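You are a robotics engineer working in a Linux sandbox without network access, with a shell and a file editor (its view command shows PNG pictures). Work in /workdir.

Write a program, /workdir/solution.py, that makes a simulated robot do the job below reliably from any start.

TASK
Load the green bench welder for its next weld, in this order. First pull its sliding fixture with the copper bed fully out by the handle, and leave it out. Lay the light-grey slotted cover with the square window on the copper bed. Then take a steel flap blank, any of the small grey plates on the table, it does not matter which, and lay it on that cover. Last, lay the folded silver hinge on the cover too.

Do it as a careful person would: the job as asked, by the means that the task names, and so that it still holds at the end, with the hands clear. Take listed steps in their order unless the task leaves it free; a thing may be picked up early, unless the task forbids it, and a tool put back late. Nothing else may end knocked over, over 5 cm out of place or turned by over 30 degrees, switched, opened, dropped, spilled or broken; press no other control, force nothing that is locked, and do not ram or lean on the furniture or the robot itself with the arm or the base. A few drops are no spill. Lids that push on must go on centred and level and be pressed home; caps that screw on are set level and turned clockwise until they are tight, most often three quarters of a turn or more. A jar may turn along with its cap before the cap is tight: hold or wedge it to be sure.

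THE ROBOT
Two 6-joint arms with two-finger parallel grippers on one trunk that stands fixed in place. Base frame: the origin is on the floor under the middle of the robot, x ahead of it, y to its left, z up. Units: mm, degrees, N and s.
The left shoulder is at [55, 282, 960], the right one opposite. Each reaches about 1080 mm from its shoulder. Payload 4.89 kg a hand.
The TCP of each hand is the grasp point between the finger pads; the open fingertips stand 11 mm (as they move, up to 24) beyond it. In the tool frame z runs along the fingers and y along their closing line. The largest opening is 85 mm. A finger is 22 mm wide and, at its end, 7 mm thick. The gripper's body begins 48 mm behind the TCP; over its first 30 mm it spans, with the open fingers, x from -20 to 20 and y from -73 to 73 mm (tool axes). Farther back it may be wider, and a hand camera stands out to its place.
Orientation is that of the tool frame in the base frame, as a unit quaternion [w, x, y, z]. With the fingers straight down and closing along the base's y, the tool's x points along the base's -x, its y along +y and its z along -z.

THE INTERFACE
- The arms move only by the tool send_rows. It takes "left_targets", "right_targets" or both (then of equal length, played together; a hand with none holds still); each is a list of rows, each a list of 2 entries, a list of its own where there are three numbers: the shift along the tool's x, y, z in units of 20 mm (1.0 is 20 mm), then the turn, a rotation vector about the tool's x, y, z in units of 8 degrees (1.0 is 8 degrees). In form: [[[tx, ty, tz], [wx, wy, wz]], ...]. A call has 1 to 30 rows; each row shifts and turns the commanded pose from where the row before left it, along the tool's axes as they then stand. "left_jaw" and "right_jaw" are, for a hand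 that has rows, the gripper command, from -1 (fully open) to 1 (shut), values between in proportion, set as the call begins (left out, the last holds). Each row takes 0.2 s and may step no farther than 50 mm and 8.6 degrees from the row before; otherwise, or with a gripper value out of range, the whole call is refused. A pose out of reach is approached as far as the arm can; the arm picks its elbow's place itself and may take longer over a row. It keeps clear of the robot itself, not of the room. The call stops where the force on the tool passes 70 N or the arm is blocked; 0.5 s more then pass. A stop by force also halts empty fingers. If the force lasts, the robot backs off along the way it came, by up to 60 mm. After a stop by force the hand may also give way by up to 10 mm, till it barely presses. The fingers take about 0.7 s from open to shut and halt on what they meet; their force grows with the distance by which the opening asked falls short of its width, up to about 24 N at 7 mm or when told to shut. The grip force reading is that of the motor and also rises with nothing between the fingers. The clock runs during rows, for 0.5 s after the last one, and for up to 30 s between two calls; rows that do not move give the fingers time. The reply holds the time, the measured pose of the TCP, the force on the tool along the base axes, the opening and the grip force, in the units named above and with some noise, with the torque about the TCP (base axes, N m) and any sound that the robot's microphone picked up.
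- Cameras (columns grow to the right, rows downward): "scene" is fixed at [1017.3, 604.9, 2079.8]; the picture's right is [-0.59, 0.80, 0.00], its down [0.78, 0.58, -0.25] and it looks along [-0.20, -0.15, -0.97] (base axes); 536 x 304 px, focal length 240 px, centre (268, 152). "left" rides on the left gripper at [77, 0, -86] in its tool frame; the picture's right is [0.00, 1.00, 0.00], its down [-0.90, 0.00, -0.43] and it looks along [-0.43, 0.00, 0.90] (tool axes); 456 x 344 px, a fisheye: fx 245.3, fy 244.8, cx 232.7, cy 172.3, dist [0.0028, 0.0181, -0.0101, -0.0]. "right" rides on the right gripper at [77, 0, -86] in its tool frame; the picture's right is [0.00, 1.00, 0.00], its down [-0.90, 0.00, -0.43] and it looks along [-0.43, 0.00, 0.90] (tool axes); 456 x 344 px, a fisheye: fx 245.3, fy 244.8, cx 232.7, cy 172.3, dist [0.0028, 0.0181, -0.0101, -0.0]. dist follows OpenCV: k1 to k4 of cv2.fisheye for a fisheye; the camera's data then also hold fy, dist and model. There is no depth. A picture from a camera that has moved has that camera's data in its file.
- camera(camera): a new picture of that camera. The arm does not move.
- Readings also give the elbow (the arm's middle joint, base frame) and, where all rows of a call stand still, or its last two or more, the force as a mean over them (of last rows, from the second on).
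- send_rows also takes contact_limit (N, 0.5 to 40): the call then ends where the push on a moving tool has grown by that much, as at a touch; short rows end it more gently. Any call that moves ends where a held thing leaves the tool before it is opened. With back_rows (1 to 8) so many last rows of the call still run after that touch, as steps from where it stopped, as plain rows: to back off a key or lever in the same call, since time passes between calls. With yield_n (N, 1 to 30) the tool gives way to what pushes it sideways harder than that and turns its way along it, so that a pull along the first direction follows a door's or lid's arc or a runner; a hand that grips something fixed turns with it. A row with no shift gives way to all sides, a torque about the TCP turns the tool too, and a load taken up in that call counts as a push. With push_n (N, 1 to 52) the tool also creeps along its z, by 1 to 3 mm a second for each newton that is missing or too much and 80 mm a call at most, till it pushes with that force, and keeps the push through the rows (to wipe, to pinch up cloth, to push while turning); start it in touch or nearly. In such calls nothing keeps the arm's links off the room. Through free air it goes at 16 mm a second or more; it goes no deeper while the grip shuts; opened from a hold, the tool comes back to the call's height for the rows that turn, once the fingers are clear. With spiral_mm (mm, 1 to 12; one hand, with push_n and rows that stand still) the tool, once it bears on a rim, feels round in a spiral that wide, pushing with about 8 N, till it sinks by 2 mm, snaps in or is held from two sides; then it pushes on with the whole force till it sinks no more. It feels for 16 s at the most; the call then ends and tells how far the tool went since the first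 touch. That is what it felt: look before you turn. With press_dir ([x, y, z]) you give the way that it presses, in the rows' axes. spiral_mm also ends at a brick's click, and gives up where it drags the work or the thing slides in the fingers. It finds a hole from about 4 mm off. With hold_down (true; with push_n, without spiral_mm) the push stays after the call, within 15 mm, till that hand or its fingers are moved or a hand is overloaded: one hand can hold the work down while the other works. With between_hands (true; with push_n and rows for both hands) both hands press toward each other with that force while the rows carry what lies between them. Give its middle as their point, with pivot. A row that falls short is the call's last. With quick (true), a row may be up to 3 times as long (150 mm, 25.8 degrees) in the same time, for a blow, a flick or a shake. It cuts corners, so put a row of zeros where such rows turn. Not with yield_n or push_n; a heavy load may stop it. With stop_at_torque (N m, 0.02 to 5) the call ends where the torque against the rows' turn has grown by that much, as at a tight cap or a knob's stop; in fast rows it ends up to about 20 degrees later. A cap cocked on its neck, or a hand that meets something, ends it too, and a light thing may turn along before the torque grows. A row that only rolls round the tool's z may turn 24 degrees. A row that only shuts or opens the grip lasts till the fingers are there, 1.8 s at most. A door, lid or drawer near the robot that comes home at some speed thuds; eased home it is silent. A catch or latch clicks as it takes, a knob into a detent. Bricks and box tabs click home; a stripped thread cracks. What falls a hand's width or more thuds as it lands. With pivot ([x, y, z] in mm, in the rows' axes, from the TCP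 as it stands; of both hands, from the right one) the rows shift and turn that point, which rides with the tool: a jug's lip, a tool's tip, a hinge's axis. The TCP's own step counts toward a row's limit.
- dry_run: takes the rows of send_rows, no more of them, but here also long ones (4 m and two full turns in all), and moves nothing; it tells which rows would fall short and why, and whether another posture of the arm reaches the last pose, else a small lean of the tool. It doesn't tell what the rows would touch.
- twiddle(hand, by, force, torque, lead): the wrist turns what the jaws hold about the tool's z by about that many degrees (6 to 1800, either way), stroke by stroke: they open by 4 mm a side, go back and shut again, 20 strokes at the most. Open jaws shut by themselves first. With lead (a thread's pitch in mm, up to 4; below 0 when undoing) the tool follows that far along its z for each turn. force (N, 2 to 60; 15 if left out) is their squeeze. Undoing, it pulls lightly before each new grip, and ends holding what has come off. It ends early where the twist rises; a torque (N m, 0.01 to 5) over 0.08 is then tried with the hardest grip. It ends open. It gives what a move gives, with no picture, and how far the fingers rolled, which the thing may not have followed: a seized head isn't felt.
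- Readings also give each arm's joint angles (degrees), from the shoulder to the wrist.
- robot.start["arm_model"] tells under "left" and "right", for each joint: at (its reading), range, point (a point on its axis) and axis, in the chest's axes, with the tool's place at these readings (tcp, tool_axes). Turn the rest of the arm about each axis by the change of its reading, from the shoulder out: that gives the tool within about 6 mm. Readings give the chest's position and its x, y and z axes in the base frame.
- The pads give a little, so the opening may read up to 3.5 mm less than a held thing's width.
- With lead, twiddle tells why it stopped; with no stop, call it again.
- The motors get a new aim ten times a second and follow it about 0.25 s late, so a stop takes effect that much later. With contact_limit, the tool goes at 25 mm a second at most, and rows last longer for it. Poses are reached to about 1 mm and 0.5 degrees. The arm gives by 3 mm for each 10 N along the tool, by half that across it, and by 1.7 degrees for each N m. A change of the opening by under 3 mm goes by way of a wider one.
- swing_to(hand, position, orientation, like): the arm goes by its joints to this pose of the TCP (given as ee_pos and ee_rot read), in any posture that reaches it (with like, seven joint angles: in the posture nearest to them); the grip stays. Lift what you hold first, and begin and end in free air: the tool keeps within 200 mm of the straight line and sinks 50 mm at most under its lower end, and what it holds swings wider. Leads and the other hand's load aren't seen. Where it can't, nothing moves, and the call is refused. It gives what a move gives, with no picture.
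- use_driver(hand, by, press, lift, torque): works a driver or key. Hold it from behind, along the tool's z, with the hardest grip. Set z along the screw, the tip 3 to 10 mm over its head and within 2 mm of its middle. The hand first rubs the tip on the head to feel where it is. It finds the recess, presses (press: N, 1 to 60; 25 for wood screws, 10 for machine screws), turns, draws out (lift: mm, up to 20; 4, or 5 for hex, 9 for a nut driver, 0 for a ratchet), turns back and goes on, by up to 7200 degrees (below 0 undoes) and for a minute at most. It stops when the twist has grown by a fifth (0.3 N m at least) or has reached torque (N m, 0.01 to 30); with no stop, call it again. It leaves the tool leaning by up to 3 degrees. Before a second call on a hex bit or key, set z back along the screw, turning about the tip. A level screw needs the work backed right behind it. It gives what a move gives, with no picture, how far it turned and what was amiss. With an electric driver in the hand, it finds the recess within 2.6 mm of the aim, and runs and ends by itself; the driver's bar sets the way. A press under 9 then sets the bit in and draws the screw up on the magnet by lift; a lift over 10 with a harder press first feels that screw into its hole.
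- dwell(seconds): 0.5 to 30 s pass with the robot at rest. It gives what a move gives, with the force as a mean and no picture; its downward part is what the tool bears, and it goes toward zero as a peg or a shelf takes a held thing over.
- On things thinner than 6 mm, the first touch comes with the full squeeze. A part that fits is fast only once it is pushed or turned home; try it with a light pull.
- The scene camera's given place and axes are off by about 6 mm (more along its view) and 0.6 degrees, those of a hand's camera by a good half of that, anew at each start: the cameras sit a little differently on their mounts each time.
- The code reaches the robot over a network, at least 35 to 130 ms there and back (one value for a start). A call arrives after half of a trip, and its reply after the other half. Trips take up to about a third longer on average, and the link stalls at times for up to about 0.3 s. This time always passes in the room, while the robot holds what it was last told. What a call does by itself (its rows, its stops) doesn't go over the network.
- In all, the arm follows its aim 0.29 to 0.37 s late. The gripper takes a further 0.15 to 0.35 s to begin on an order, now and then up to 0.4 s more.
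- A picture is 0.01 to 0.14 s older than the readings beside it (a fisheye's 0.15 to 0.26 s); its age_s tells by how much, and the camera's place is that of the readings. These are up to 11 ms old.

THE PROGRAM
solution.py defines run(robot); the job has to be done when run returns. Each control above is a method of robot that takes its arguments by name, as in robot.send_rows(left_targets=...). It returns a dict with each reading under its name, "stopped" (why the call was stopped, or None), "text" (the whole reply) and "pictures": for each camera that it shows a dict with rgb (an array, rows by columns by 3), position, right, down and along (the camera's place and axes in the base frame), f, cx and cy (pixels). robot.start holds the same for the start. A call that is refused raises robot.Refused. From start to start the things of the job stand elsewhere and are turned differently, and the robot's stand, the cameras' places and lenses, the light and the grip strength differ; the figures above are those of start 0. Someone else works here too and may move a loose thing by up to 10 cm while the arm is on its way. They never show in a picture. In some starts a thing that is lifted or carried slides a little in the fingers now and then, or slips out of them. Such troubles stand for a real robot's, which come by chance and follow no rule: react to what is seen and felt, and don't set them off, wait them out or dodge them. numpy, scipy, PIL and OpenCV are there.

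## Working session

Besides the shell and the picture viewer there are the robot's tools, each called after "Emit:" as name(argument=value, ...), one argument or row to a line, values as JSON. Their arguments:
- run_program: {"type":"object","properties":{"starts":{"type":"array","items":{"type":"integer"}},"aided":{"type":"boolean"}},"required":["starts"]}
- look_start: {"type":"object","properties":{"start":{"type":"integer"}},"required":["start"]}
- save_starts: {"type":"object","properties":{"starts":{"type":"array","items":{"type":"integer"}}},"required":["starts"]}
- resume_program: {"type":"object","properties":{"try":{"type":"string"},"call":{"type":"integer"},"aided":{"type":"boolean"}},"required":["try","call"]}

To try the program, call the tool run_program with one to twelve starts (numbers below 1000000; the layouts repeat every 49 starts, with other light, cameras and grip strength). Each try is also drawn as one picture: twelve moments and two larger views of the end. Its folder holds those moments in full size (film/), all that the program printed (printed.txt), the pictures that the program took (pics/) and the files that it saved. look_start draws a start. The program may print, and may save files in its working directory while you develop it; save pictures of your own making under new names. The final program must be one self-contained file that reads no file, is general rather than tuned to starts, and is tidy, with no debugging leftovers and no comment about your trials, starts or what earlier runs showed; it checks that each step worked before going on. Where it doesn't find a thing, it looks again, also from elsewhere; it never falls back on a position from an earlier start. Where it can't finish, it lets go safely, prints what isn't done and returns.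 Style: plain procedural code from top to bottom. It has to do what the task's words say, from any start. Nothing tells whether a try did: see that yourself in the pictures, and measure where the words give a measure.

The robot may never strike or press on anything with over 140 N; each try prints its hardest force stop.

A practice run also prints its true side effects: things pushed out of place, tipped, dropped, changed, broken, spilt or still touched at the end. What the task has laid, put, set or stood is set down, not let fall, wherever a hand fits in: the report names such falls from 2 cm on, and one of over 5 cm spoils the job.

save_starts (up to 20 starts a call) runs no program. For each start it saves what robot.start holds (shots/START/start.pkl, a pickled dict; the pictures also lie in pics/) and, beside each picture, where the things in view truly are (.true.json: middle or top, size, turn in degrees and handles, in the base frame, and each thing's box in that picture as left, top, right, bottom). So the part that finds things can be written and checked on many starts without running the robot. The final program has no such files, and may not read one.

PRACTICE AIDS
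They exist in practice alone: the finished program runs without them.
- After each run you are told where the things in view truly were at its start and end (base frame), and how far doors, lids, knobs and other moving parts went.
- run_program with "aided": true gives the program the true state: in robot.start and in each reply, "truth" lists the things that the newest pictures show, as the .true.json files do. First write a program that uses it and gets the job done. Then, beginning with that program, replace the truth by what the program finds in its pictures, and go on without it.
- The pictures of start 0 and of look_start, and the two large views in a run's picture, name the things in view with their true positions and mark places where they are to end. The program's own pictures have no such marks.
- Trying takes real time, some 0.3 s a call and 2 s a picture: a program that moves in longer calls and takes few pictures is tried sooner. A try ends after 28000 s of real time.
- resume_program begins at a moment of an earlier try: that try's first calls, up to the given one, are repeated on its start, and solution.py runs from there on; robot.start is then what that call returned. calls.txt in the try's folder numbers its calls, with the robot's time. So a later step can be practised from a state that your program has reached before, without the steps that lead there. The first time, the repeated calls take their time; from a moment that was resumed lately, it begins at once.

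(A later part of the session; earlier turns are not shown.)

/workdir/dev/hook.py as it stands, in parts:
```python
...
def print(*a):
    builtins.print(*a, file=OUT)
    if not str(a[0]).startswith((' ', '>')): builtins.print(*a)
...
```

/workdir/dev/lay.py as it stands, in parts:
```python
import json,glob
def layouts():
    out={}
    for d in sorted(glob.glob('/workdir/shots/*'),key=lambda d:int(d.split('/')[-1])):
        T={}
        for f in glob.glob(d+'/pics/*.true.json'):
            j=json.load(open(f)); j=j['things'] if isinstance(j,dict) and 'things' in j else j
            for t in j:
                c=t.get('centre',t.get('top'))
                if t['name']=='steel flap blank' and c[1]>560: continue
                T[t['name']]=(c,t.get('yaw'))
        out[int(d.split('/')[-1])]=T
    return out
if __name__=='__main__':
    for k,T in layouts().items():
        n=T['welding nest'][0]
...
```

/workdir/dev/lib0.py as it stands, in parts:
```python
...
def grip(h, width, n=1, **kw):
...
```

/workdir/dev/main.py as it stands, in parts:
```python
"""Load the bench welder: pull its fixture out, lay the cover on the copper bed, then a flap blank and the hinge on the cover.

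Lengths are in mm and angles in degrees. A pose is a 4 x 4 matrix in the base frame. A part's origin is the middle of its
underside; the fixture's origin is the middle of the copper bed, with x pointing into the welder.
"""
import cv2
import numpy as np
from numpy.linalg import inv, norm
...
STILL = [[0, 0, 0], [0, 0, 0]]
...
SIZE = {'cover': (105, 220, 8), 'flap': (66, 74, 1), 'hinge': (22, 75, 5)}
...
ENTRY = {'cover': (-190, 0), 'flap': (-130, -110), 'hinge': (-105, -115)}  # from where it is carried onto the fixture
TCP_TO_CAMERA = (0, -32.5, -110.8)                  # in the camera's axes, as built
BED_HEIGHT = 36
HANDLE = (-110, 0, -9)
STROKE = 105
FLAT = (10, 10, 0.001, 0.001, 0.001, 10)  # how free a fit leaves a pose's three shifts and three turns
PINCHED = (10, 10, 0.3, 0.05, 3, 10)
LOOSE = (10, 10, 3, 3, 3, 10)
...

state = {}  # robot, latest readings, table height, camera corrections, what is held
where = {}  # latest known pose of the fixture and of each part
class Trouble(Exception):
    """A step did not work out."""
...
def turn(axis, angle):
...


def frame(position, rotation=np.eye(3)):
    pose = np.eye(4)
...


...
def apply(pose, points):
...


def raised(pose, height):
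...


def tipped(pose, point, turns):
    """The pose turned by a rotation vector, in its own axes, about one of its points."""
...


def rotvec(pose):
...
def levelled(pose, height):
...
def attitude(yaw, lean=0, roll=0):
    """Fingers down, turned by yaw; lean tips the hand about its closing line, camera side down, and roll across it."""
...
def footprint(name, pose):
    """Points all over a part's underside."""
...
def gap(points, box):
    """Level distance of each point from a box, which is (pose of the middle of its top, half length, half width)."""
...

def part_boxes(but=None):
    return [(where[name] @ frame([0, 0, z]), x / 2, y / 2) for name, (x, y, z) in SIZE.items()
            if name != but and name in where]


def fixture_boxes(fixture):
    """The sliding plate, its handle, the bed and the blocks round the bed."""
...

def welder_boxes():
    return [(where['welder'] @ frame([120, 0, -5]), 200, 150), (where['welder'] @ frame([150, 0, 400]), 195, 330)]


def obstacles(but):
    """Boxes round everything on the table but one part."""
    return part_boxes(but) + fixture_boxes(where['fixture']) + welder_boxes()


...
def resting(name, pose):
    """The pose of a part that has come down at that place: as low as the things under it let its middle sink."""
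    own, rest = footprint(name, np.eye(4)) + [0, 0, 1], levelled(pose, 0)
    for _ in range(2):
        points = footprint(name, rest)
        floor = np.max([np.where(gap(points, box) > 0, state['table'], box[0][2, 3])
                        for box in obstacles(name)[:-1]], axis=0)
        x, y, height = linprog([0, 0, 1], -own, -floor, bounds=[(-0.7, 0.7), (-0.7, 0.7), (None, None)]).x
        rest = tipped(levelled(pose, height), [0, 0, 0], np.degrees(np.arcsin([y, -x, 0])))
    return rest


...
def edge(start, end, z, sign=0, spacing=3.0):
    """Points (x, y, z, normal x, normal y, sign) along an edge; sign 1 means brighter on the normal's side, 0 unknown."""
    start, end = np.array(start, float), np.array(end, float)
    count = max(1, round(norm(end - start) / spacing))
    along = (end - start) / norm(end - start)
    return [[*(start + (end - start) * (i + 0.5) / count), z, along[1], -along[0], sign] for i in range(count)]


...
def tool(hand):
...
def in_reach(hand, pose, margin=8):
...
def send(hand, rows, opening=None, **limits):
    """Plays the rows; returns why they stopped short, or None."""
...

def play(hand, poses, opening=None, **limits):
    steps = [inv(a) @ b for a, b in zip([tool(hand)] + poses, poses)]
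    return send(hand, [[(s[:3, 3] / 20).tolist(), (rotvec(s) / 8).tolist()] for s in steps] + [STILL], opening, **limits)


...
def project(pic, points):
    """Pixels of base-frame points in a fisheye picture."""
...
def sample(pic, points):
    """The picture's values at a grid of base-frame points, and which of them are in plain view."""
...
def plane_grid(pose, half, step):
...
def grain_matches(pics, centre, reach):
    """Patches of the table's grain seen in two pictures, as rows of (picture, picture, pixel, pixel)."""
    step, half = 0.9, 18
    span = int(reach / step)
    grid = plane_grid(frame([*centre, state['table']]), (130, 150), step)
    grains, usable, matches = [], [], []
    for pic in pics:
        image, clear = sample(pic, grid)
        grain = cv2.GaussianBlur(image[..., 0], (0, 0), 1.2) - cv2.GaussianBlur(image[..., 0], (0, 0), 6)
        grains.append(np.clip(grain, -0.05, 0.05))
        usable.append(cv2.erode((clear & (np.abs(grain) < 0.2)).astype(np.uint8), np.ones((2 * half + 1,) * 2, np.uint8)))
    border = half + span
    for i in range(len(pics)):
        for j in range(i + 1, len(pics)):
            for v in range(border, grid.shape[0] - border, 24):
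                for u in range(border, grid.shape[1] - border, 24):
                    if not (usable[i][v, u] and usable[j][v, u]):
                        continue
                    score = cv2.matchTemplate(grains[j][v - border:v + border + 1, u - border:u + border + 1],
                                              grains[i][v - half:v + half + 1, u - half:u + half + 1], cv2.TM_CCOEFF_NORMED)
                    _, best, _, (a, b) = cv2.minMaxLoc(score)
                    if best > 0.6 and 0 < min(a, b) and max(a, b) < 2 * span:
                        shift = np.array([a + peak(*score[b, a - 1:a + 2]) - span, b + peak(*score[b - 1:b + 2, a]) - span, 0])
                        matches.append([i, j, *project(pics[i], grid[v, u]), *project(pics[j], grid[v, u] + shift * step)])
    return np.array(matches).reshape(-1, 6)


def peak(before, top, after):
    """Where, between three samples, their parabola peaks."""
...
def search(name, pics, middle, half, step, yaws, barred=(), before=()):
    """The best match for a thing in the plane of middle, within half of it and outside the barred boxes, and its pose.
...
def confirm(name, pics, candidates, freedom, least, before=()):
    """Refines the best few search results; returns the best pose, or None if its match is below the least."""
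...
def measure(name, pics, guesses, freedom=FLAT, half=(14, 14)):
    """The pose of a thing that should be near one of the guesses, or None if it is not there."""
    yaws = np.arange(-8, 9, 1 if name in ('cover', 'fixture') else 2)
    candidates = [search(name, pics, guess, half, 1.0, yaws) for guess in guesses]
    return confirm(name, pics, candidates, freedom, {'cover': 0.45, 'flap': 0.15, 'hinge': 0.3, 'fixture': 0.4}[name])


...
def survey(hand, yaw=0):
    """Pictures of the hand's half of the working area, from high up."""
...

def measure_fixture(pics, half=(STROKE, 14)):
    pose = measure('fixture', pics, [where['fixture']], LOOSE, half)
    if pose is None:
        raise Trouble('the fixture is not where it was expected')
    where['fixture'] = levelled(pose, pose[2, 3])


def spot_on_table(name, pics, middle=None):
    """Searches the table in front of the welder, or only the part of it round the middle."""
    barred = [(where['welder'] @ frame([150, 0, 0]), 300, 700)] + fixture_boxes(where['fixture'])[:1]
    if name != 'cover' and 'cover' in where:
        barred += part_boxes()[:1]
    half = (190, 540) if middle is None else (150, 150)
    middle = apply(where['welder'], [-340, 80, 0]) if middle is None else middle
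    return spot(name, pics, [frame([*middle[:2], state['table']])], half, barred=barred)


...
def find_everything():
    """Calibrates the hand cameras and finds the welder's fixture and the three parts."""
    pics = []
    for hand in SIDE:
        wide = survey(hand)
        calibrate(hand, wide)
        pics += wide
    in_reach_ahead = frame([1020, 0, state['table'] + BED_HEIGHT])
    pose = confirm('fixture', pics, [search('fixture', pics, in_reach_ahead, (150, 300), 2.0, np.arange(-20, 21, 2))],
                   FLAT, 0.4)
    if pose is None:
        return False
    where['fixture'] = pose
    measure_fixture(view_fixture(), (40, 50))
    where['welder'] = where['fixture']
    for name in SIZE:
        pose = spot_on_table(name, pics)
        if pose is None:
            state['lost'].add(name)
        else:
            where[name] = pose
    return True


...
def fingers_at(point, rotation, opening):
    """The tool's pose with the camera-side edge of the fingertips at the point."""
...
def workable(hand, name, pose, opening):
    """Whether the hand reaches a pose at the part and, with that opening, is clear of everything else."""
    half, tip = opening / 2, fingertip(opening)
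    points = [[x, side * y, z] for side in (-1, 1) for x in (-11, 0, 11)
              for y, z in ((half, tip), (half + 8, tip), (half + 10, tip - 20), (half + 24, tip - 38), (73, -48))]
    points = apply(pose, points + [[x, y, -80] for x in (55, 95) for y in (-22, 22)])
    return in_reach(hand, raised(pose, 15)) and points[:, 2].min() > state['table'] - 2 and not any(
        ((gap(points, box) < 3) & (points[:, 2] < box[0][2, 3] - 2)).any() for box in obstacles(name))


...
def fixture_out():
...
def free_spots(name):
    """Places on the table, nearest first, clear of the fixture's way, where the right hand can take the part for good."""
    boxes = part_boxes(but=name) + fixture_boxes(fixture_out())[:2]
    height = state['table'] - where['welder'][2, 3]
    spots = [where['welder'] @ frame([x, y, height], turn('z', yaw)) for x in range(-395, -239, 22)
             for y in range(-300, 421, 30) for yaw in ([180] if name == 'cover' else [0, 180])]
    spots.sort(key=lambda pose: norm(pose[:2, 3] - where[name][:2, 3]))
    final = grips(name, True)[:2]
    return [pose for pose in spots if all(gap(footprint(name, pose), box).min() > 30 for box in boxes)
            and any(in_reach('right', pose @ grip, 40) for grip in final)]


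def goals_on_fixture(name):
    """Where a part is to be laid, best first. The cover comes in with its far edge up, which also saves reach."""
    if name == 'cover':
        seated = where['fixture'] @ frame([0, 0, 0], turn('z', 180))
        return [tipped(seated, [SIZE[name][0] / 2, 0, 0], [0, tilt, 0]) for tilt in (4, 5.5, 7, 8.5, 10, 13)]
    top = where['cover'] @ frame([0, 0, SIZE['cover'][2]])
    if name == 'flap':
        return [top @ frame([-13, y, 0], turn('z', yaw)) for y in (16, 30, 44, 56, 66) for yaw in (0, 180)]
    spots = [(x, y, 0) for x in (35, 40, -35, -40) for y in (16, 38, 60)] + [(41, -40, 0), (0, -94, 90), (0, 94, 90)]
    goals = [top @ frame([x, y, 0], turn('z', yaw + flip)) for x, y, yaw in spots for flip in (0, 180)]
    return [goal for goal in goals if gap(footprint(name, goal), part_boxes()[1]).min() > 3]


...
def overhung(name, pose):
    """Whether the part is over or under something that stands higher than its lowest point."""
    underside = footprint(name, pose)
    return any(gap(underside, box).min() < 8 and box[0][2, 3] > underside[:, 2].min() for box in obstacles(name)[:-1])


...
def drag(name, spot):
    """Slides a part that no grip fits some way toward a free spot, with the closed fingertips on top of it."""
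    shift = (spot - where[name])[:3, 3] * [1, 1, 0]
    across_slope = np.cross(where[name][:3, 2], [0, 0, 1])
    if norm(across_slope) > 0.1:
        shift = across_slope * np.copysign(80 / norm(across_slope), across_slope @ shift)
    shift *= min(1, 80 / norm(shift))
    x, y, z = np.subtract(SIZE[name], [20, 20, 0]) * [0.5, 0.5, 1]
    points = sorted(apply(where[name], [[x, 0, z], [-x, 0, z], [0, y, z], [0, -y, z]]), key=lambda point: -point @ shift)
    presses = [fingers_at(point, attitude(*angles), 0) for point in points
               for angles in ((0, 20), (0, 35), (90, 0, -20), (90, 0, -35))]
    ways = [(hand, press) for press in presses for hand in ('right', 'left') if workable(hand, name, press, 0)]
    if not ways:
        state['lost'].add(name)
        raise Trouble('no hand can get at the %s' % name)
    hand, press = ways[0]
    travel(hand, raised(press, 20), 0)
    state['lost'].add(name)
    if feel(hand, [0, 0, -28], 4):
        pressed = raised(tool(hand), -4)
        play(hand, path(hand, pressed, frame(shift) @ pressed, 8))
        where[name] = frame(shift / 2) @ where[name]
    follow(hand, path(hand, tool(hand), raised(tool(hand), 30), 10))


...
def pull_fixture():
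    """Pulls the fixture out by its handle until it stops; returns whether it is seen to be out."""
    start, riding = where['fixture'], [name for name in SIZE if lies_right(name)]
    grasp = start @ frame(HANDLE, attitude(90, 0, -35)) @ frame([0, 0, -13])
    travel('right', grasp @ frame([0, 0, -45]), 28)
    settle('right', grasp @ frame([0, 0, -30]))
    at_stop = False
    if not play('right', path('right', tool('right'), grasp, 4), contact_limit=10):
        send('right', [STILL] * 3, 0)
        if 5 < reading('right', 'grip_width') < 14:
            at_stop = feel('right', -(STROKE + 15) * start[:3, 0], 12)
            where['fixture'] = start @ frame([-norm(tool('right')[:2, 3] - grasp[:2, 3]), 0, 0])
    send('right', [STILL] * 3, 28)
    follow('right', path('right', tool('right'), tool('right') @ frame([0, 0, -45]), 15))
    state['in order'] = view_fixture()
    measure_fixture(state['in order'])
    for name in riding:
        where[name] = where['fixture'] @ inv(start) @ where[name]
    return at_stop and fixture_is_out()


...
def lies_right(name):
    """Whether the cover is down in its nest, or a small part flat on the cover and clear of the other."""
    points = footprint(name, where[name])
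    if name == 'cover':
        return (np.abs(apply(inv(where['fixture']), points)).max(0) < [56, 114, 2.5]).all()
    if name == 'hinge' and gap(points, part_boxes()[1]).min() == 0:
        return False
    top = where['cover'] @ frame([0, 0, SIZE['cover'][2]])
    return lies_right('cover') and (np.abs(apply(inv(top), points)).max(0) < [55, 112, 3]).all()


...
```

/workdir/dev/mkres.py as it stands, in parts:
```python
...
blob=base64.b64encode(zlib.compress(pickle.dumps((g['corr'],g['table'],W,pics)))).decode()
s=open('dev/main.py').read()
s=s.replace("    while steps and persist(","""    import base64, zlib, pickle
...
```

```bash
cd /workdir && cp dev/main.py dev/main_v3.py && python3 - <<'E'
s=open('dev/main.py').read()
def rep(a,b,n=1):
    global s
    assert s.count(a)==n,(s.count(a),a)
    s=s.replace(a,b)
rep('''"""Load the bench welder: pull its fixture out, lay the cover on the copper bed, then a flap blank and the hinge on the cover.

Lengths are in mm and angles in degrees. A pose is a 4 x 4 matrix in the base frame. A part's origin is the middle of its
underside; the fixture's origin is the middle of the copper bed, with x pointing into the welder.
"""''','''"""Load the bench welder: pull its fixture out, lay the cover on the copper bed, then a flap blank and the hinge on it.

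Lengths are in mm and angles in degrees. A pose is a 4 x 4 matrix in the base frame. A part's origin is the middle of
its underside; the fixture's origin is the middle of the copper bed, with x pointing into the welder, and the welder's
pose is that of the fixture while it is pushed in. Things are found by matching their edges in the hand cameras.
"""''')
rep('''TCP_TO_CAMERA = (0, -32.5, -110.8)                  # in the camera's axes, as built
BED_HEIGHT = 36
HANDLE = (-110, 0, -9)
STROKE = 105
''','''LEAST_MATCH = {'cover': 0.45, 'flap': 0.2, 'hinge': 0.3, 'fixture': 0.4}   # for a thing seen from close by
TCP_TO_CAMERA = (0, -32.5, -110.8)  # in the camera's axes, as built
BED_HEIGHT = 36                     # over the table
HANDLE = (-110, 0, -9)              # in the fixture's frame
STROKE = 105
''')
rep("""{'cover': 0.45, 'flap': 0.15, 'hinge': 0.3, 'fixture': 0.4}[name])""","LEAST_MATCH[name])")
rep("state = {}  # robot, latest readings, table height, camera corrections, what is held","state = {}  # robot, readings, table height, camera corrections, what is held or lost, pictures of the fixture in order")
rep('''def part_boxes(but=None):
    return [(where[name] @ frame([0, 0, z]), x / 2, y / 2) for name, (x, y, z) in SIZE.items()
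            if name != but and name in where]
''','''def part_box(name):
    x, y, z = SIZE[name]
    return where[name] @ frame([0, 0, z]), x / 2, y / 2


def other_part_boxes(name):
    return [part_box(other) for other in SIZE if other != name and other in where]
''')
rep('''def welder_boxes():
    return [(where['welder'] @ frame([120, 0, -5]), 200, 150), (where['welder'] @ frame([150, 0, 400]), 195, 330)]


def obstacles(but):
    """Boxes round everything on the table but one part."""
    return part_boxes(but) + fixture_boxes(where['fixture']) + welder_boxes()
''','''def obstacles(name):
    """Boxes round all that a part has to pass over or may lie on: the other parts, the fixture, the welder's foot."""
    foot = where['welder'] @ frame([120, 0, -5]), 200, 150
    return other_part_boxes(name) + fixture_boxes(where['fixture']) + [foot]
''')
rep('''    own, rest = footprint(name, np.eye(4)) + [0, 0, 1], levelled(pose, 0)
    for _ in range(2):
        points = footprint(name, rest)
        floor = np.max([np.where(gap(points, box) > 0, state['table'], box[0][2, 3])
                        for box in obstacles(name)[:-1]], axis=0)
        x, y, height = linprog([0, 0, 1], -own, -floor, bounds=[(-0.7, 0.7), (-0.7, 0.7), (None, None)]).x
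        rest = tipped(levelled(pose, height), [0, 0, 0], np.degrees(np.arcsin([y, -x, 0])))
    return rest
''','''    x, y, _ = footprint(name, np.eye(4)).T
    plane, bounds = np.c_[x, y, np.ones_like(x)], [(-0.7, 0.7), (-0.7, 0.7), (None, None)]
    rest = levelled(pose, 0)
    for _ in range(2):
        points = footprint(name, rest)
        floors = [np.where(gap(points, box) > 0, state['table'], box[0][2, 3]) for box in obstacles(name)]
        slope_x, slope_y, height = linprog([0, 0, 1], -plane, -np.max(floors, axis=0), bounds=bounds).x
        rest = tipped(levelled(pose, height), [0, 0, 0], np.degrees(np.arcsin([slope_y, -slope_x, 0])))
    return rest
''')
rep('''"""Points (x, y, z, normal x, normal y, sign) along an edge; sign 1 means brighter on the normal's side, 0 unknown."""''',
    '''"""Points (x, y, z, normal x, normal y, sign) along an edge; sign 1 says that the normal's side is brighter."""''')
rep('''    return send(hand, [[(s[:3, 3] / 20).tolist(), (rotvec(s) / 8).tolist()] for s in steps] + [STILL], opening, **limits)
''','''    rows = [[(step[:3, 3] / 20).tolist(), (rotvec(step) / 8).tolist()] for step in steps]
    return send(hand, rows + [STILL], opening, **limits)
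''')
rep('''def play(hand, poses, opening=None, **limits):
''','''def play(hand, poses, opening=None, **limits):
    """Moves the tool through the poses; returns why it stopped short, or None."""
''')
rep('''    step, half = 0.9, 18
    span = int(reach / step)
    grid = plane_grid(frame([*centre, state['table']]), (130, 150), step)
    grains, usable, matches = [], [], []
    for pic in pics:
        image, clear = sample(pic, grid)
        grain = cv2.GaussianBlur(image[..., 0], (0, 0), 1.2) - cv2.GaussianBlur(image[..., 0], (0, 0), 6)
        grains.append(np.clip(grain, -0.05, 0.05))
        usable.append(cv2.erode((clear & (np.abs(grain) < 0.2)).astype(np.uint8), np.ones((2 * half + 1,) * 2, np.uint8)))
    border = half + span
    for i in range(len(pics)):
        for j in range(i + 1, len(pics)):
            for v in range(border, grid.shape[0] - border, 24):
                for u in range(border, grid.shape[1] - border, 24):
                    if not (usable[i][v, u] and usable[j][v, u]):
                        continue
                    score = cv2.matchTemplate(grains[j][v - border:v + border + 1, u - border:u + border + 1],
                                              grains[i][v - half:v + half + 1, u - half:u + half + 1], cv2.TM_CCOEFF_NORMED)
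                    _, best, _, (a, b) = cv2.minMaxLoc(score)
                    if best > 0.6 and 0 < min(a, b) and max(a, b) < 2 * span:
                        shift = np.array([a + peak(*score[b, a - 1:a + 2]) - span, b + peak(*score[b - 1:b + 2, a]) - span, 0])
                        matches.append([i, j, *project(pics[i], grid[v, u]), *project(pics[j], grid[v, u] + shift * step)])
    return np.array(matches).reshape(-1, 6)
''','''    step, half = 0.9, 18
    span = int(reach / step)
    grid = plane_grid(frame([*centre, state['table']]), (130, 150), step)
    grains, usable, matches = [], [], []
    for pic in pics:
        image, clear = sample(pic, grid)
        grain = cv2.GaussianBlur(image[..., 0], (0, 0), 1.2) - cv2.GaussianBlur(image[..., 0], (0, 0), 6)
        grains.append(np.clip(grain, -0.05, 0.05))
        bare = (clear & (np.abs(grain) < 0.2)).astype(np.uint8)
        usable.append(cv2.erode(bare, np.ones((2 * half + 1,) * 2, np.uint8)))
    border = half + span
    cells = list(product(*(range(border, size - border, 24) for size in grid.shape[:2])))
    for (i, j), (v, u) in product(combinations(range(len(pics)), 2), cells):
        if not (usable[i][v, u] and usable[j][v, u]):
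            continue
        patch = grains[i][v - half:v + half + 1, u - half:u + half + 1]
        window = grains[j][v - border:v + border + 1, u - border:u + border + 1]
        score = cv2.matchTemplate(window, patch, cv2.TM_CCOEFF_NORMED)
        _, best, _, (a, b) = cv2.minMaxLoc(score)
        if best > 0.6 and 0 < min(a, b) and max(a, b) < 2 * span:
            shift = np.array([a + peak(*score[b, a - 1:a + 2]) - span, b + peak(*score[b - 1:b + 2, a]) - span, 0])
            matches.append([i, j, *project(pics[i], grid[v, u]), *project(pics[j], grid[v, u] + shift * step)])
    return np.array(matches).reshape(-1, 6)
''')
rep("import cv2\n","from itertools import combinations, product\n\nimport cv2\n")
rep('''def measure_fixture(pics, half=(STROKE, 14)):
    pose = measure('fixture', pics, [where['fixture']], LOOSE, half)
    if pose is None:
        raise Trouble('the fixture is not where it was expected')
    where['fixture'] = levelled(pose, pose[2, 3])
''','''def note_fixture(pose):
    """Notes where the fixture now is; the parts laid on it have gone along."""
    for name in [name for name in SIZE if name in where and lies_right(name)]:
        where[name] = pose @ inv(where['fixture']) @ where[name]
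    where['fixture'] = pose


def measure_fixture(pics, half=(STROKE, 14)):
    pose = measure('fixture', pics, [where['fixture']], LOOSE, half)
    if pose is None:
        raise Trouble('the fixture is not where it was expected')
    note_fixture(levelled(pose, pose[2, 3]))


def spot_fixture(pics):
    """Searches all that the hands can reach ahead of the robot."""
    ahead = frame([1020, 0, state['table'] + BED_HEIGHT])
    return confirm('fixture', pics, [search('fixture', pics, ahead, (150, 300), 2.0, np.arange(-20, 21, 2))], FLAT, 0.4)
''')
rep('''        barred += part_boxes()[:1]
''','''        barred.append(part_box('cover'))
''')
rep('''    barred = [(where['welder'] @ frame([150, 0, 0]), 300, 700)] + fixture_boxes(where['fixture'])[:1]
''','''    barred = [(where['welder'] @ frame([150, 0, 0]), 300, 700), fixture_boxes(where['fixture'])[0]]
''')
rep('''    in_reach_ahead = frame([1020, 0, state['table'] + BED_HEIGHT])
    pose = confirm('fixture', pics, [search('fixture', pics, in_reach_ahead, (150, 300), 2.0, np.arange(-20, 21, 2))],
                   FLAT, 0.4)
    if pose is None:
        return False
''','''    pose = spot_fixture(pics)
    if pose is None:
        pose = spot_fixture(survey('left', 40) + survey('right', 40))
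    if pose is None:
        raise Trouble('the fixture was not found')
''')
rep('''    return in_reach(hand, raised(pose, 15)) and points[:, 2].min() > state['table'] - 2 and not any(
        ((gap(points, box) < 3) & (points[:, 2] < box[0][2, 3] - 2)).any() for box in obstacles(name))
''','''    head = where['welder'] @ frame([150, 0, 400]), 195, 330
    return in_reach(hand, raised(pose, 15)) and points[:, 2].min() > state['table'] - 2 and not any(
        ((gap(points, box) < 3) & (points[:, 2] < box[0][2, 3] - 2)).any() for box in obstacles(name) + [head])
''')
rep('''    """Places on the table, nearest first, clear of the fixture's way, where the right hand can take the part for good."""
    boxes = part_boxes(but=name) + fixture_boxes(fixture_out())[:2]
''','''    """Places on the table, nearest first, out of the fixture's way, where the right hand gets its final grip."""
    boxes = other_part_boxes(name) + fixture_boxes(fixture_out())[:2]
''')
rep("gap(footprint(name, goal), part_boxes()[1])","gap(footprint(name, goal), part_box('flap'))")
rep("gap(points, part_boxes()[1])","gap(points, part_box('flap'))")
rep("for box in obstacles(name)[:-1])","for box in obstacles(name))")
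rep("for box in obstacles(name)[:-1]]","for box in obstacles(name)]")
rep('''    start, riding = where['fixture'], [name for name in SIZE if lies_right(name)]
''','''    start = where['fixture']
''')
rep('''            where['fixture'] = start @ frame([-norm(tool('right')[:2, 3] - grasp[:2, 3]), 0, 0])
''','''            note_fixture(start @ frame([-norm(tool('right')[:2, 3] - grasp[:2, 3]), 0, 0]))
''')
rep('''    for name in riding:
        where[name] = where['fixture'] @ inv(start) @ where[name]
''','')
rep('''    points = sorted(apply(where[name], [[x, 0, z], [-x, 0, z], [0, y, z], [0, -y, z]]), key=lambda point: -point @ shift)
    presses = [fingers_at(point, attitude(*angles), 0) for point in points
''','''    points = apply(where[name], [[x, 0, z], [-x, 0, z], [0, y, z], [0, -y, z]])
    presses = [fingers_at(point, attitude(*angles), 0) for point in points[np.argsort(-points @ shift)]
''')
rep('''    """Slides a part that no grip fits some way toward a free spot, with the closed fingertips on top of it."""
''','''    """Slides a part that no grip fits toward a free spot, or sideways if it leans, with the fingertips on top of it."""
''')
open('dev/main.py','w').write(s)
E
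awk 'length>120{print FILENAME":"FNR": "length": "$0}' dev/main.py; grep -n "part_boxes\|welder_boxes" dev/main.py dev/hook.py dev/drops.py dev/t27.py; python3 -m pyflakes dev/main.py 2>&1 | head
```

```text
dev/main.py:116:def other_part_boxes(name):
dev/main.py:131:    return other_part_boxes(name) + fixture_boxes(where['fixture']) + [foot]
dev/main.py:726:    boxes = other_part_boxes(name) + fixture_boxes(fixture_out())[:2]
python3.13: No module named pyflakes
```

```bash
cd /workdir && cat > dev/moves.py <<'E'


# ======== faked moves: the believed place is shifted ========
TODO = set(SIZE)
_load = load
def load(name):
    if name in TODO:
        TODO.discard(name)
        rng = np.random.default_rng(int(state['table'] * 1e4) % 100000 + len(TODO))
        r = rng.uniform(15, 100); a = rng.choice([0, 90, 180, 270, rng.uniform(0, 360), rng.uniform(0, 360)])
        for r in (r, 40, 20):
            P = where[name] @ frame([r * np.cos(np.radians(a)), r * np.sin(np.radians(a)), 0], turn('z', rng.choice([0, 0, rng.uniform(-40, 40)])))
            if all(gap(footprint(name, P), b).min() > 5 for b in obstacles(name)):
                where[name] = P; print('MOVE', name, '%.0f mm at %.0f' % (r, a)); break
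    return _load(name)
E
python3 dev/t27.py 20 && cat dev/main.py dev/hook.py dev/moves.py > solution.py
```

```text
known fail 0 of 35 [('| cL cR fR hR', 22), ('| cR fR hR', 6), ('| cR cR fR hR', 3), ('hR | cL cR fR hR', 2), ('cL | cR fR hR', 1), ('hR | cR fR hR', 1)]
random fail 0 of 20 [('| cL cR fR hR', 12), ('| cR fR hR', 7), ('cL | cR fR hR', 1)]
moved fail 0 of 20 [('| cL cR fR hR', 11), ('hR | cL cR fR hR', 4), ('cR | cR fR hR', 1), ('| cR cR fR hR', 1), ('hL | cL cR fR hR', 1), ('hR | cR fR hR', 1), ('| cR fR hR', 1)]
```

Emit:
run_program(
  starts=[17,19,21,22,23,25],
  aided=true,
)

```text
start 17: the program ran to its end; ended at 867 s after 361 calls; force stops 0; side effects: none; picture: runs/026_start17/film.png
truly, at the start (base frame, mm): welding shuttle middle [1057.0, -40.0, 778.0], slid to 0.0 (shut 0.0, open 105.0); slotted vent cover middle [826.0, 189.0, 754.0], turned -96.0 degrees; welding nest top [1060.0, -40.0, 786.0], turned -90.0 degrees; steel flap blank middle [720.0, -220.0, 751.0], turned 0.0 degrees; butt hinge middle [799.0, 47.0, 753.0], turned 72.0 degrees; steel flap blank middle [1165.0, 865.0, 758.0], turned -33.0 degrees; steel flap blank middle [1123.0, 757.0, 760.0], turned -71.0 degrees; steel flap blank middle [1141.0, 776.0, 761.0], turned -66.0 degrees; steel flap blank middle [1142.0, 691.0, 757.0], turned -112.0 degrees; steel flap blank middle [1146.0, 697.0, 757.0], turned -106.0 degrees; steel flap blank middle [1154.0, 714.0, 759.0], turned -107.0 degrees; steel flap blank middle [1162.0, 730.0, 759.0], turned -90.0 degrees; steel flap blank middle [1173.0, 743.0, 758.0], turned -90.0 degrees; steel flap blank middle [1180.0, 758.0, 758.0], turned -109.0 degrees; steel flap blank middle [1180.0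, 772.0, 759.0], turned -109.0 degrees; steel flap blank middle [1191.0, 785.0, 759.0], turned -115.0 degrees
truly, at the end (base frame, mm): welding shuttle middle [952.0, -40.0, 778.0], slid to 105.0 (shut 0.0, open 105.0); slotted vent cover middle [830.0, 192.0, 754.0], turned -95.0 degrees; welding nest top [955.0, -40.0, 786.0], turned -90.0 degrees; steel flap blank middle [720.0, -220.0, 751.0], turned 0.0 degrees; butt hinge middle [802.0, 49.0, 753.0], turned 1.0 degrees; steel flap blank middle [1165.0, 865.0, 758.0], turned -33.0 degrees; steel flap blank middle [1123.0, 757.0, 760.0], turned -71.0 degrees; steel flap blank middle [1141.0, 776.0, 761.0], turned -66.0 degrees; steel flap blank middle [1142.0, 691.0, 757.0], turned -112.0 degrees; steel flap blank middle [1146.0, 697.0, 757.0], turned -106.0 degrees; steel flap blank middle [1154.0, 714.0, 759.0], turned -107.0 degrees; steel flap blank middle [1162.0, 730.0, 759.0], turned -90.0 degrees; steel flap blank middle [1173.0, 743.0, 758.0], turned -90.0 degrees; steel flap blank middle [1180.0, 758.0, 758.0], turned -109.0 degrees; steel flap blank middle [1180.0, 772.0, 759.0], turned -109.0 degrees; steel flap blank middle [1191.0, 785.0, 759.0], turned -115.0 degrees
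truly, parts that move: welding shuttle slides from 0 (shut) to 105 (open) mm: 0 at the start, 0 to 105 on the way, 105 at the end
MOVE cover 42 mm at 271
Trying again: the cover is not where it was
Trying again: the cover is not in the fingers as it should be
Trying again: the cover is not in the fingers as it should be
Trying again: the cover is not in the fingers as it should be
Trying again: the cover is not in the fingers as it should be
Trying again: the cover is not in the fingers as it should be
Trying again: the cover is not in the fingers as it should be
Trying again: the cover is not in the fingers as it should be
Trying again: the cover is not in the fingers as it should be
Trying again: the cover is not in the fingers as it should be
Trying again: the cover is not in the fingers as it should be
Trying again: the cover is not in the fingers as it should be
Not done: lay the cover on the copper bed; lay a flap blank on the cover; lay the hinge on the cover; confirm that the flap blank still lies on the cover
end 361 calls 866.9 s

start 19: the program ran to its end; ended at 678 s after 264 calls; force stops 0; side effects: none; picture: runs/026_start19/film.png
truly, at the start (base frame, mm): welding shuttle middle [1107.0, -40.0, 778.0], slid to 0.0 (shut 0.0, open 105.0); slotted vent cover middle [792.0, 190.0, 754.0], turned 73.0 degrees; welding nest top [1110.0, -40.0, 786.0], turned -90.0 degrees; steel flap blank middle [770.0, -220.0, 751.0], turned 0.0 degrees; butt hinge middle [733.0, -60.0, 753.0], turned -69.0 degrees; steel flap blank middle [1052.0, 884.0, 755.0], turned -73.0 degrees; steel flap blank middle [1116.0, 919.0, 756.0], turned -64.0 degrees; steel flap blank middle [1215.0, 865.0, 758.0], turned -33.0 degrees; steel flap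 blank middle [1173.0, 757.0, 760.0], turned -71.0 degrees; steel flap blank middle [1191.0, 776.0, 761.0], turned -66.0 degrees; steel flap blank middle [1192.0, 691.0, 757.0], turned -112.0 degrees; steel flap blank middle [1196.0, 697.0, 757.0], turned -106.0 degrees; steel flap blank middle [1204.0, 714.0, 759.0], turned -107.0 degrees; steel flap blank middle [1212.0, 729.0, 759.0], turned -90.0 degrees; steel flap blank middle [1223.0, 743.0, 758.0], turned -90.0 degrees; steel flap blank middle [1230.0, 758.0, 758.0], turned -109.0 degrees
truly, at the end (base frame, mm): welding shuttle middle [1006.0, -40.0, 778.0], slid to 101.7 (shut 0.0, open 105.0); slotted vent cover middle [987.0, 4.0, 793.0], turned -159.0 degrees; welding nest top [1008.0, -40.0, 786.0], turned -90.0 degrees; steel flap blank middle [770.0, -220.0, 751.0], turned 0.0 degrees; butt hinge middle [733.0, -60.0, 753.0], turned -69.0 degrees; steel flap blank middle [1215.0, 865.0, 758.0], turned -33.0 degrees; steel flap blank middle [1191.0, 776.0, 761.0], turned -66.0 degrees; steel flap blank middle [1196.0, 697.0, 757.0], turned -106.0 degrees; steel flap blank middle [1204.0, 714.0, 759.0], turned -107.0 degrees; steel flap blank middle [1212.0, 729.0, 759.0], turned -90.0 degrees; steel flap blank middle [1223.0, 743.0, 758.0], turned -90.0 degrees; steel flap blank middle [1230.0, 758.0, 758.0], turned -109.0 degrees; steel flap blank middle [1230.0, 772.0, 759.0], turned -109.0 degrees; steel flap blank middle [1246.0, 791.0, 759.0], turned -112.0 degrees; steel flap blank middle [1115.0, 717.0, 765.0], turned -43.0 degrees; steel flap blank middle [1052.0, 888.0, 761.0], turned -44.0 degrees
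truly, parts that move: welding shuttle slides from 0 (shut) to 105 (open) mm: 0 at the start, 0 to 105 on the way, 101.7 at the end
MOVE cover 75 mm at 105
Trying again: the cover is not where it was
Trying again: stopped in row 24 (right hand): the held thing left the tool; the commanded pose is now the measured one
Trying again: the cover is not in the fingers as it should be
Trying again: the cover is not in the fingers as it should be
Not done: lay the cover on the copper bed; lay a flap blank on the cover; lay the hinge on the cover; confirm that the flap blank still lies on the cover
end 264 calls 678.0 s

start 21: the program ran to its end; ended at 390 s after 182 calls; force stops 0; side effects: none; picture: runs/026_start21/film.png
truly, at the start (base frame, mm): welding shuttle middle [1057.0, -40.0, 778.0], slid to 0.0 (shut 0.0, open 105.0); slotted vent cover middle [733.0, 287.0, 754.0], turned -53.0 degrees; welding nest top [1060.0, -40.0, 786.0], turned -90.0 degrees; steel flap blank middle [720.0, -220.0, 751.0], turned 0.0 degrees; butt hinge middle [716.0, 53.0, 753.0], turned 157.0 degrees; steel flap blank middle [1002.0, 884.0, 755.0], turned -73.0 degrees; steel flap blank middle [1035.0, 903.0, 755.0], turned -57.0 degrees; steel flap blank middle [1066.0, 919.0, 756.0], turned -64.0 degrees; steel flap blank middle [1165.0, 865.0, 758.0], turned -33.0 degrees; steel flap blank middle [1123.0, 757.0, 760.0], turned -71.0 degrees; steel flap blank middle [1141.0, 776.0, 761.0], turned -66.0 degrees; steel flap blank middle [1142.0, 691.0, 757.0], turned -112.0 degrees; steel flap blank middle [1146.0, 697.0, 757.0], turned -106.0 degrees; steel flap blank middle [1154.0, 714.0, 759.0], turned -107.0 degrees; steel flap blank middle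 [1162.0, 730.0, 759.0], turned -90.0 degrees; steel flap blank middle [1173.0, 743.0, 758.0], turned -90.0 degrees
truly, at the end (base frame, mm): welding shuttle middle [952.0, -40.0, 778.0], slid to 105.0 (shut 0.0, open 105.0); slotted vent cover middle [954.0, -42.0, 790.0], turned -180.0 degrees; welding nest top [955.0, -40.0, 786.0], turned -90.0 degrees; steel flap blank middle [967.0, -57.0, 795.0], turned 0.0 degrees; steel flap blank middle [1165.0, 865.0, 758.0], turned -33.0 degrees; steel flap blank middle [1141.0, 776.0, 761.0], turned -66.0 degrees; steel flap blank middle [1142.0, 691.0, 757.0], turned -112.0 degrees; steel flap blank middle [1146.0, 697.0, 757.0], turned -106.0 degrees; steel flap blank middle [1154.0, 714.0, 759.0], turned -107.0 degrees; steel flap blank middle [1162.0, 730.0, 759.0], turned -90.0 degrees; steel flap blank middle [1173.0, 743.0, 758.0], turned -90.0 degrees; steel flap blank middle [1180.0, 758.0, 758.0], turned -109.0 degrees; steel flap blank middle [1180.0, 772.0, 759.0], turned -109.0 degrees; steel flap blank middle [1196.0, 791.0, 759.0], turned -112.0 degrees; steel flap blank middle [1065.0, 717.0, 765.0], turned -43.0 degrees; steel flap blank middle [1002.0, 888.0, 761.0], turned -44.0 degrees
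truly, parts that move: welding shuttle slides from 0 (shut) to 105 (open) mm: 0 at the start, 0 to 105 on the way, 105 at the end
MOVE cover 37 mm at 180
Trying again: the cover is not where it was
MOVE flap 62 mm at 229
Trying again: the flap is not where it was
MOVE hinge 34 mm at 0
Trying again: the hinge is not where it was
The welder is loaded.
end 182 calls 390.1 s

start 22: the program ran to its end; ended at 360 s after 183 calls; force stops 0; side effects: none; picture: runs/026_start22/film.png
truly, at the start (base frame, mm): welding shuttle middle [1057.0, -40.0, 778.0], slid to 0.0 (shut 0.0, open 105.0); slotted vent cover middle [784.0, 293.0, 754.0], turned 0.0 degrees; welding nest top [1060.0, -40.0, 786.0], turned -90.0 degrees; steel flap blank middle [720.0, -220.0, 751.0], turned 0.0 degrees; butt hinge middle [661.0, 145.0, 753.0], turned 109.0 degrees; steel flap blank middle [1165.0, 865.0, 758.0], turned -33.0 degrees; steel flap blank middle [1123.0, 757.0, 760.0], turned -71.0 degrees; steel flap blank middle [1141.0, 776.0, 761.0], turned -66.0 degrees; steel flap blank middle [1142.0, 691.0, 757.0], turned -112.0 degrees; steel flap blank middle [1146.0, 697.0, 757.0], turned -106.0 degrees; steel flap blank middle [1154.0, 714.0, 759.0], turned -107.0 degrees; steel flap blank middle [1162.0, 730.0, 759.0], turned -90.0 degrees; steel flap blank middle [1173.0, 743.0, 758.0], turned -90.0 degrees; steel flap blank middle [1180.0, 758.0, 758.0], turned -109.0 degrees; steel flap blank middle [1180.0, 772.0, 759.0], turned -109.0 degrees; steel flap blank middle [1191.0, 785.0, 759.0], turned -115.0 degrees
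truly, at the end (base frame, mm): welding shuttle middle [952.0, -40.0, 778.0], slid to 105.0 (shut 0.0, open 105.0); slotted vent cover middle [954.0, -42.0, 790.0], turned -180.0 degrees; welding nest top [955.0, -40.0, 786.0], turned -90.0 degrees; steel flap blank middle [967.0, -58.0, 795.0], turned 0.0 degrees; butt hinge middle [917.0, -57.0, 797.0], turned 0.0 degrees; steel flap blank middle [1002.0, 884.0, 755.0], turned -73.0 degrees; steel flap blank middle [1066.0, 919.0, 756.0], turned -64.0 degrees; steel flap blank middle [1165.0, 865.0, 758.0], turned -33.0 degrees; steel flap blank middle [1141.0, 776.0, 761.0], turned -66.0 degrees; steel flap blank middle [1142.0, 691.0, 757.0], turned -112.0 degrees; steel flap blank middle [1146.0, 697.0, 757.0], turned -106.0 degrees; steel flap blank middle [1154.0, 714.0, 759.0], turned -107.0 degrees; steel flap blank middle [1162.0, 730.0, 759.0], turned -90.0 degrees; steel flap blank middle [1173.0, 743.0, 758.0], turned -90.0 degrees; steel flap blank middle [1180.0, 758.0, 758.0], turned -109.0 degrees; steel flap blank middle [1180.0, 772.0, 759.0], turned -109.0 degrees
truly, parts that move: welding shuttle slides from 0 (shut) to 105 (open) mm: 0 at the start, 0 to 105 on the way, 105 at the end
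MOVE cover 86 mm at 0
Trying again: the cover is not where it was
MOVE flap 22 mm at 270
Trying again: the flap is not where it was
MOVE hinge 96 mm at 272
Trying again: the hinge is not where it was
The welder is loaded.
end 183 calls 360.0 s

start 23: the program ran to its end; ended at 350 s after 174 calls; force stops 0; side effects: none; picture: runs/026_start23/film.png
truly, at the start (base frame, mm): welding shuttle middle [1107.0, -40.0, 778.0], slid to 0.0 (shut 0.0, open 105.0); slotted vent cover middle [709.0, 335.0, 754.0], turned -174.0 degrees; welding nest top [1110.0, -40.0, 786.0], turned -90.0 degrees; steel flap blank middle [770.0, -220.0, 751.0], turned 0.0 degrees; butt hinge middle [841.0, -57.0, 753.0], turned 43.0 degrees; steel flap blank middle [1215.0, 865.0, 758.0], turned -33.0 degrees; steel flap blank middle [1173.0, 757.0, 760.0], turned -71.0 degrees; steel flap blank middle [1191.0, 776.0, 761.0], turned -66.0 degrees; steel flap blank middle [1192.0, 691.0, 757.0], turned -112.0 degrees; steel flap blank middle [1196.0, 697.0, 757.0], turned -106.0 degrees; steel flap blank middle [1204.0, 714.0, 759.0], turned -107.0 degrees; steel flap blank middle [1212.0, 729.0, 759.0], turned -90.0 degrees; steel flap blank middle [1223.0, 743.0, 758.0], turned -90.0 degrees; steel flap blank middle [1230.0, 758.0, 758.0], turned -109.0 degrees; steel flap blank middle [1230.0, 772.0, 759.0], turned -109.0 degrees; steel flap blank middle [1241.0, 785.0, 759.0], turned -115.0 degrees
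truly, at the end (base frame, mm): welding shuttle middle [1002.0, -40.0, 778.0], slid to 105.0 (shut 0.0, open 105.0); slotted vent cover middle [1004.0, -40.0, 790.0], turned 180.0 degrees; welding nest top [1005.0, -40.0, 786.0], turned -90.0 degrees; steel flap blank middle [1008.0, -87.0, 795.0], turned 0.0 degrees; butt hinge middle [964.0, 0.0, 797.0], turned 0.0 degrees; steel flap blank middle [1215.0, 865.0, 758.0], turned -33.0 degrees; steel flap blank middle [1173.0, 757.0, 760.0], turned -71.0 degrees; steel flap blank middle [1191.0, 776.0, 761.0], turned -66.0 degrees; steel flap blank middle [1196.0, 697.0, 757.0], turned -106.0 degrees; steel flap blank middle [1204.0, 714.0, 759.0], turned -107.0 degrees; steel flap blank middle [1212.0, 729.0, 759.0], turned -90.0 degrees; steel flap blank middle [1223.0, 743.0, 758.0], turned -90.0 degrees; steel flap blank middle [1230.0, 758.0, 758.0], turned -109.0 degrees; steel flap blank middle [1230.0, 772.0, 759.0], turned -109.0 degrees; steel flap blank middle [1246.0, 791.0, 759.0], turned -112.0 degrees; steel flap blank middle [1024.0, 679.0, 755.0], turned -49.0 degrees
truly, parts that move: welding shuttle slides from 0 (shut) to 105 (open) mm: 0 at the start, 0 to 105 on the way, 105 at the end
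MOVE cover 48 mm at 180
Trying again: the cover is not where it was
MOVE flap 16 mm at 180
Trying again: stopped in row 16 (right hand): the held thing left the tool; the commanded pose is now the measured one
The welder is loaded.
end 174 calls 349.7 s

start 25: the program ran to its end; ended at 411 s after 188 calls; force stops 0; side effects: none; picture: runs/026_start25/film.png
truly, at the start (base frame, mm): welding shuttle middle [1007.0, -90.0, 778.0], slid to 0.0 (shut 0.0, open 105.0); slotted vent cover middle [636.0, 362.0, 754.0], turned 135.0 degrees; welding nest top [1010.0, -90.0, 786.0], turned -90.0 degrees; steel flap blank middle [670.0, -270.0, 751.0], turned 0.0 degrees; butt hinge middle [729.0, -35.0, 753.0], turned 105.0 degrees; steel flap blank middle [1115.0, 815.0, 758.0], turned -33.0 degrees; steel flap blank middle [1073.0, 707.0, 760.0], turned -71.0 degrees; steel flap blank middle [1091.0, 726.0, 761.0], turned -66.0 degrees; steel flap blank middle [1092.0, 641.0, 757.0], turned -112.0 degrees; steel flap blank middle [1096.0, 647.0, 757.0], turned -106.0 degrees; steel flap blank middle [1104.0, 664.0, 759.0], turned -107.0 degrees; steel flap blank middle [1112.0, 680.0, 759.0], turned -90.0 degrees; steel flap blank middle [1123.0, 693.0, 758.0], turned -90.0 degrees; steel flap blank middle [1130.0, 708.0, 758.0], turned -109.0 degrees; steel flap blank middle [1130.0, 722.0, 759.0], turned -109.0 degrees; steel flap blank middle [1141.0, 735.0, 759.0], turned -115.0 degrees
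truly, at the end (base frame, mm): welding shuttle middle [902.0, -90.0, 778.0], slid to 105.0 (shut 0.0, open 105.0); slotted vent cover middle [904.0, -89.0, 790.0], turned 180.0 degrees; welding nest top [905.0, -90.0, 786.0], turned -90.0 degrees; steel flap blank middle [917.0, -103.0, 795.0], turned 180.0 degrees; butt hinge middle [872.0, -106.0, 797.0], turned 0.0 degrees; steel flap blank middle [1115.0, 815.0, 758.0], turned -33.0 degrees; steel flap blank middle [1091.0, 726.0, 761.0], turned -66.0 degrees; steel flap blank middle [1096.0, 647.0, 757.0], turned -106.0 degrees; steel flap blank middle [1104.0, 664.0, 759.0], turned -107.0 degrees; steel flap blank middle [1112.0, 680.0, 759.0], turned -90.0 degrees; steel flap blank middle [1123.0, 693.0, 758.0], turned -90.0 degrees; steel flap blank middle [1130.0, 708.0, 758.0], turned -109.0 degrees; steel flap blank middle [1130.0, 722.0, 759.0], turned -109.0 degrees; steel flap blank middle [1146.0, 741.0, 759.0], turned -112.0 degrees; steel flap blank middle [970.0, 644.0, 760.0], turned -48.0 degrees; steel flap blank middle [1000.0, 661.0, 764.0], turned -57.0 degrees
truly, parts that move: welding shuttle slides from 0 (shut) to 105 (open) mm: 0 at the start, 0 to 105 on the way, 105 at the end
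MOVE cover 95 mm at 0
Trying again: the cover is not where it was
MOVE flap 18 mm at 90
Trying again: stopped in row 13 (right hand): the held thing left the tool; the commanded pose is now the measured one
MOVE hinge 21 mm at 0
Trying again: the hinge is not where it was
The welder is loaded.
end 188 calls 411.3 s
```

```bash
cd /workdir && grep -v "fit fixture\|^> view\|^> survey\|^> calib" runs/026_start17/trace.txt | sed -n 1,62p | cut -c1-190
```

```text
  mount left True [ 1.52  2.35 -6.13] [ 0.08  0.18 -0.24] 750.32 cpu 1.7
  mount right True [ 3.47 -1.95  6.51] [-0.07  0.55  0.13] 749.79 cpu 2.9
  fit cover #50 [826.11 189.01 749.79] yaw -95.68 tilt [0. 0.] OK match 0.83 TRUE [826.0, 189.0, 754.0] -96.0 0
  fit flap #50 [ 719.96 -219.82  749.79] yaw 0.40 tilt [ 0. -0.] OK match 0.59 TRUE [720.0, -220.0, 751.0] 0.0 0
  fit hinge #50 [799.46  47.3  749.79] yaw 72.00 tilt [-0. -0.] OK match 0.72 TRUE [799.0, 47.0, 753.0] 72.0 0
> set_aside:hinge #50 t=82
  plan hinge ['right', 'left'] ('right', 'grip', array([ 3.75,  0.  , 17.98]), array([ 0.42,  0.  , -0.91]), 'goal', '[797.21  49.32 749.79] yaw 0.11 tilt [0. 0.]')
> take:right,hinge #50 t=82
  fit hinge #52 [799.48  47.32 749.79] yaw 71.68 tilt [-0. -0.] OK match 0.86 TRUE [799.0, 47.0, 753.0] 72.0 0
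  fit hinge #54 [799.32  47.36 749.79] yaw 72.15 tilt [-0. -0.] OK match 0.80 TRUE [799.0, 47.0, 753.0] 72.0 0
   #58 right stop: TOUCH p [800.4, 50.1, 764.8] F [-3.5, -2.2, 5.0] w 83.9 g 5.4
   #60 right stop: None p [800.5, 49.5, 768.0] F [-1.5, -2.0, 9.3] w 74.9 g 17.7
  fit hinge #62 [798.34  45.73 764.16] yaw 72.62 tilt [ 0.54 -0.  ] OK match 0.66 TRUE [799.0, 48.0, 765.0] 72.0 0
> carry:right,hinge #62 t=115
> line_up:right,hinge #63 t=121
  fit hinge #64 [794.74  49.82 765.5 ] yaw -0.31 tilt [-0.98  0.21] OK match 0.62 TRUE [800.0, 49.0, 766.0] 0.0 0
  fit hinge #67 [797.61  49.47 756.23] yaw 0.27 tilt [-0.15 -0.14] OK match 0.61 TRUE [803.0, 49.0, 756.0] 1.0 1
   #68 right stop: TOUCH p [804.6, 48.8, 769.8] F [0.1, -0.1, 0.0] w 74.9 g 17.7
   #69 right stop: None p [804.6, 48.8, 769.8] F [-0.6, 0.4, 0.3] w 85.2 g 0.1
> pull_fixture: #70 t=129
   #75 right stop: None p [942.8, -40.4, 788.6] F [-1.2, 0.2, -0.5] w 10.1 g 39.0
   #77 right stop: TOUCH p [837.8, -40.5, 788.7] F [-0.6, 0.4, -0.3] w 9.7 g 38.9
   #78 right stop: None p [837.3, -41.5, 791.2] F [0.1, -0.1, -0.7] w 28.3 g 0.0
MOVE cover 42 mm at 271
> load:cover #83 t=163
  plan cover ['right'] None
> set_aside:cover #83 t=163
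  plan cover ['right', 'left'] ('left', 'grip', array([ 43.  , -19.  ,  24.09]), array([ 0.,  0., -1.]), 'goal', '[774.85 229.28 749.79] yaw -179.89 tilt [0. 0.]')
> take:left,cover #83 t=163
  fit cover #86 [791.74 204.02 749.79] yaw -123.73 tilt [-0.  0.] NO match -0.27 TRUE [826.0, 189.0, 754.0] -96.0 0
Trying again: the cover is not where it was
> load:cover #86 t=174
> seek:cover #86 t=174
> spot_at_fixture:cover #86 t=174
  fit cover #95 [708.1  208.51 750.13] yaw -101.65 tilt [0.53 0.08] NO match -0.06 TRUE [826.0, 189.0, 754.0] -96.0 0
  fit cover #98 [826.23 188.85 749.79] yaw -95.74 tilt [-0.  0.] OK match 0.85 TRUE [826.0, 189.0, 754.0] -96.0 0
  plan cover ['right'] None
> set_aside:cover #98 t=220
  plan cover ['right', 'left'] ('left', 'grip', array([ 43.  , -18.  ,  24.09]), array([ 0.,  0., -1.]), 'goal', '[796.85 229.32 749.79] yaw -179.89 tilt [0. 0.]')
> take:left,cover #98 t=220
  fit cover #100 [826.41 189.   749.79] yaw -95.44 tilt [0. 0.] OK match 0.91 TRUE [826.0, 189.0, 754.0] -96.0 0
  fit cover #102 [826.41 189.04 749.79] yaw -95.52 tilt [0. 0.] OK match 0.77 TRUE [826.0, 189.0, 754.0] -96.0 0
   #105 left stop: TOUCH p [804.9, 148.4, 772.9] F [0.8, 0.1, 0.4] w 35.7 g 0.5
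   #107 left stop: None p [804.8, 148.4, 775.3] F [-0.2, -0.6, -0.7] w 18.5 g 38.7
  fit cover #109 [826.68 190.32 765.52] yaw -96.16 tilt [0.18 1.05] NO match 0.38 TRUE [827.0, 190.0, 769.0] -96.0 0
Trying again: the cover is not in the fingers as it should be
   #110 left stop: TOUCH p [805.1, 147.7, 775.3] F [-0.9, 0.1, 0.1] w 18.5 g 38.8
   #111 left stop: None p [805.1, 147.7, 775.3] F [0.3, -0.1, 0.1] w 37.4 g 0.0
> load:cover #112 t=244
> seek:cover #112 t=244
> spot_at_fixture:cover #112 t=244
  fit cover #121 [826.19 189.31 750.16] yaw -95.43 tilt [0.11 0.03] OK match 0.38 TRUE [826.0, 189.0, 754.0] -95.0 0
  plan cover ['right'] None
> set_aside:cover #121 t=264
  plan cover ['right', 'left'] ('left', 'grip', array([ 43.  , -18.  ,  24.09]), array([ 0.,  0., -1.]), 'goal', '[796.85 229.32 749.79] yaw -179.89 tilt [0. 0.]')
> take:left,cover #121 t=264
  fit cover #124 [826.43 189.36 750.16] yaw -95.38 tilt [0.11 0.03] OK match 0.91 TRUE [826.0, 189.0, 754.0] -95.0 0
  fit cover #126 [826.37 189.27 750.16] yaw -95.37 tilt [0.11 0.03] OK match 0.78 TRUE [826.0, 189.0, 754.0] -95.0 0
   #130 left stop: TOUCH p [802.9, 147.8, 772.9] F [0.1, -0.4, 1.1] w 36.6 g 0.5
   #132 left stop: None p [803.1, 147.8, 775.1] F [0.5, -0.5, 0.1] w 18.4 g 38.9
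  fit cover #134 [826.86 189.9  763.82] yaw -95.92 tilt [-0.09  1.25] NO match 0.38 TRUE [827.0, 189.0, 767.0] -95.0 0
Trying again: the cover is not in the fingers as it should be
```

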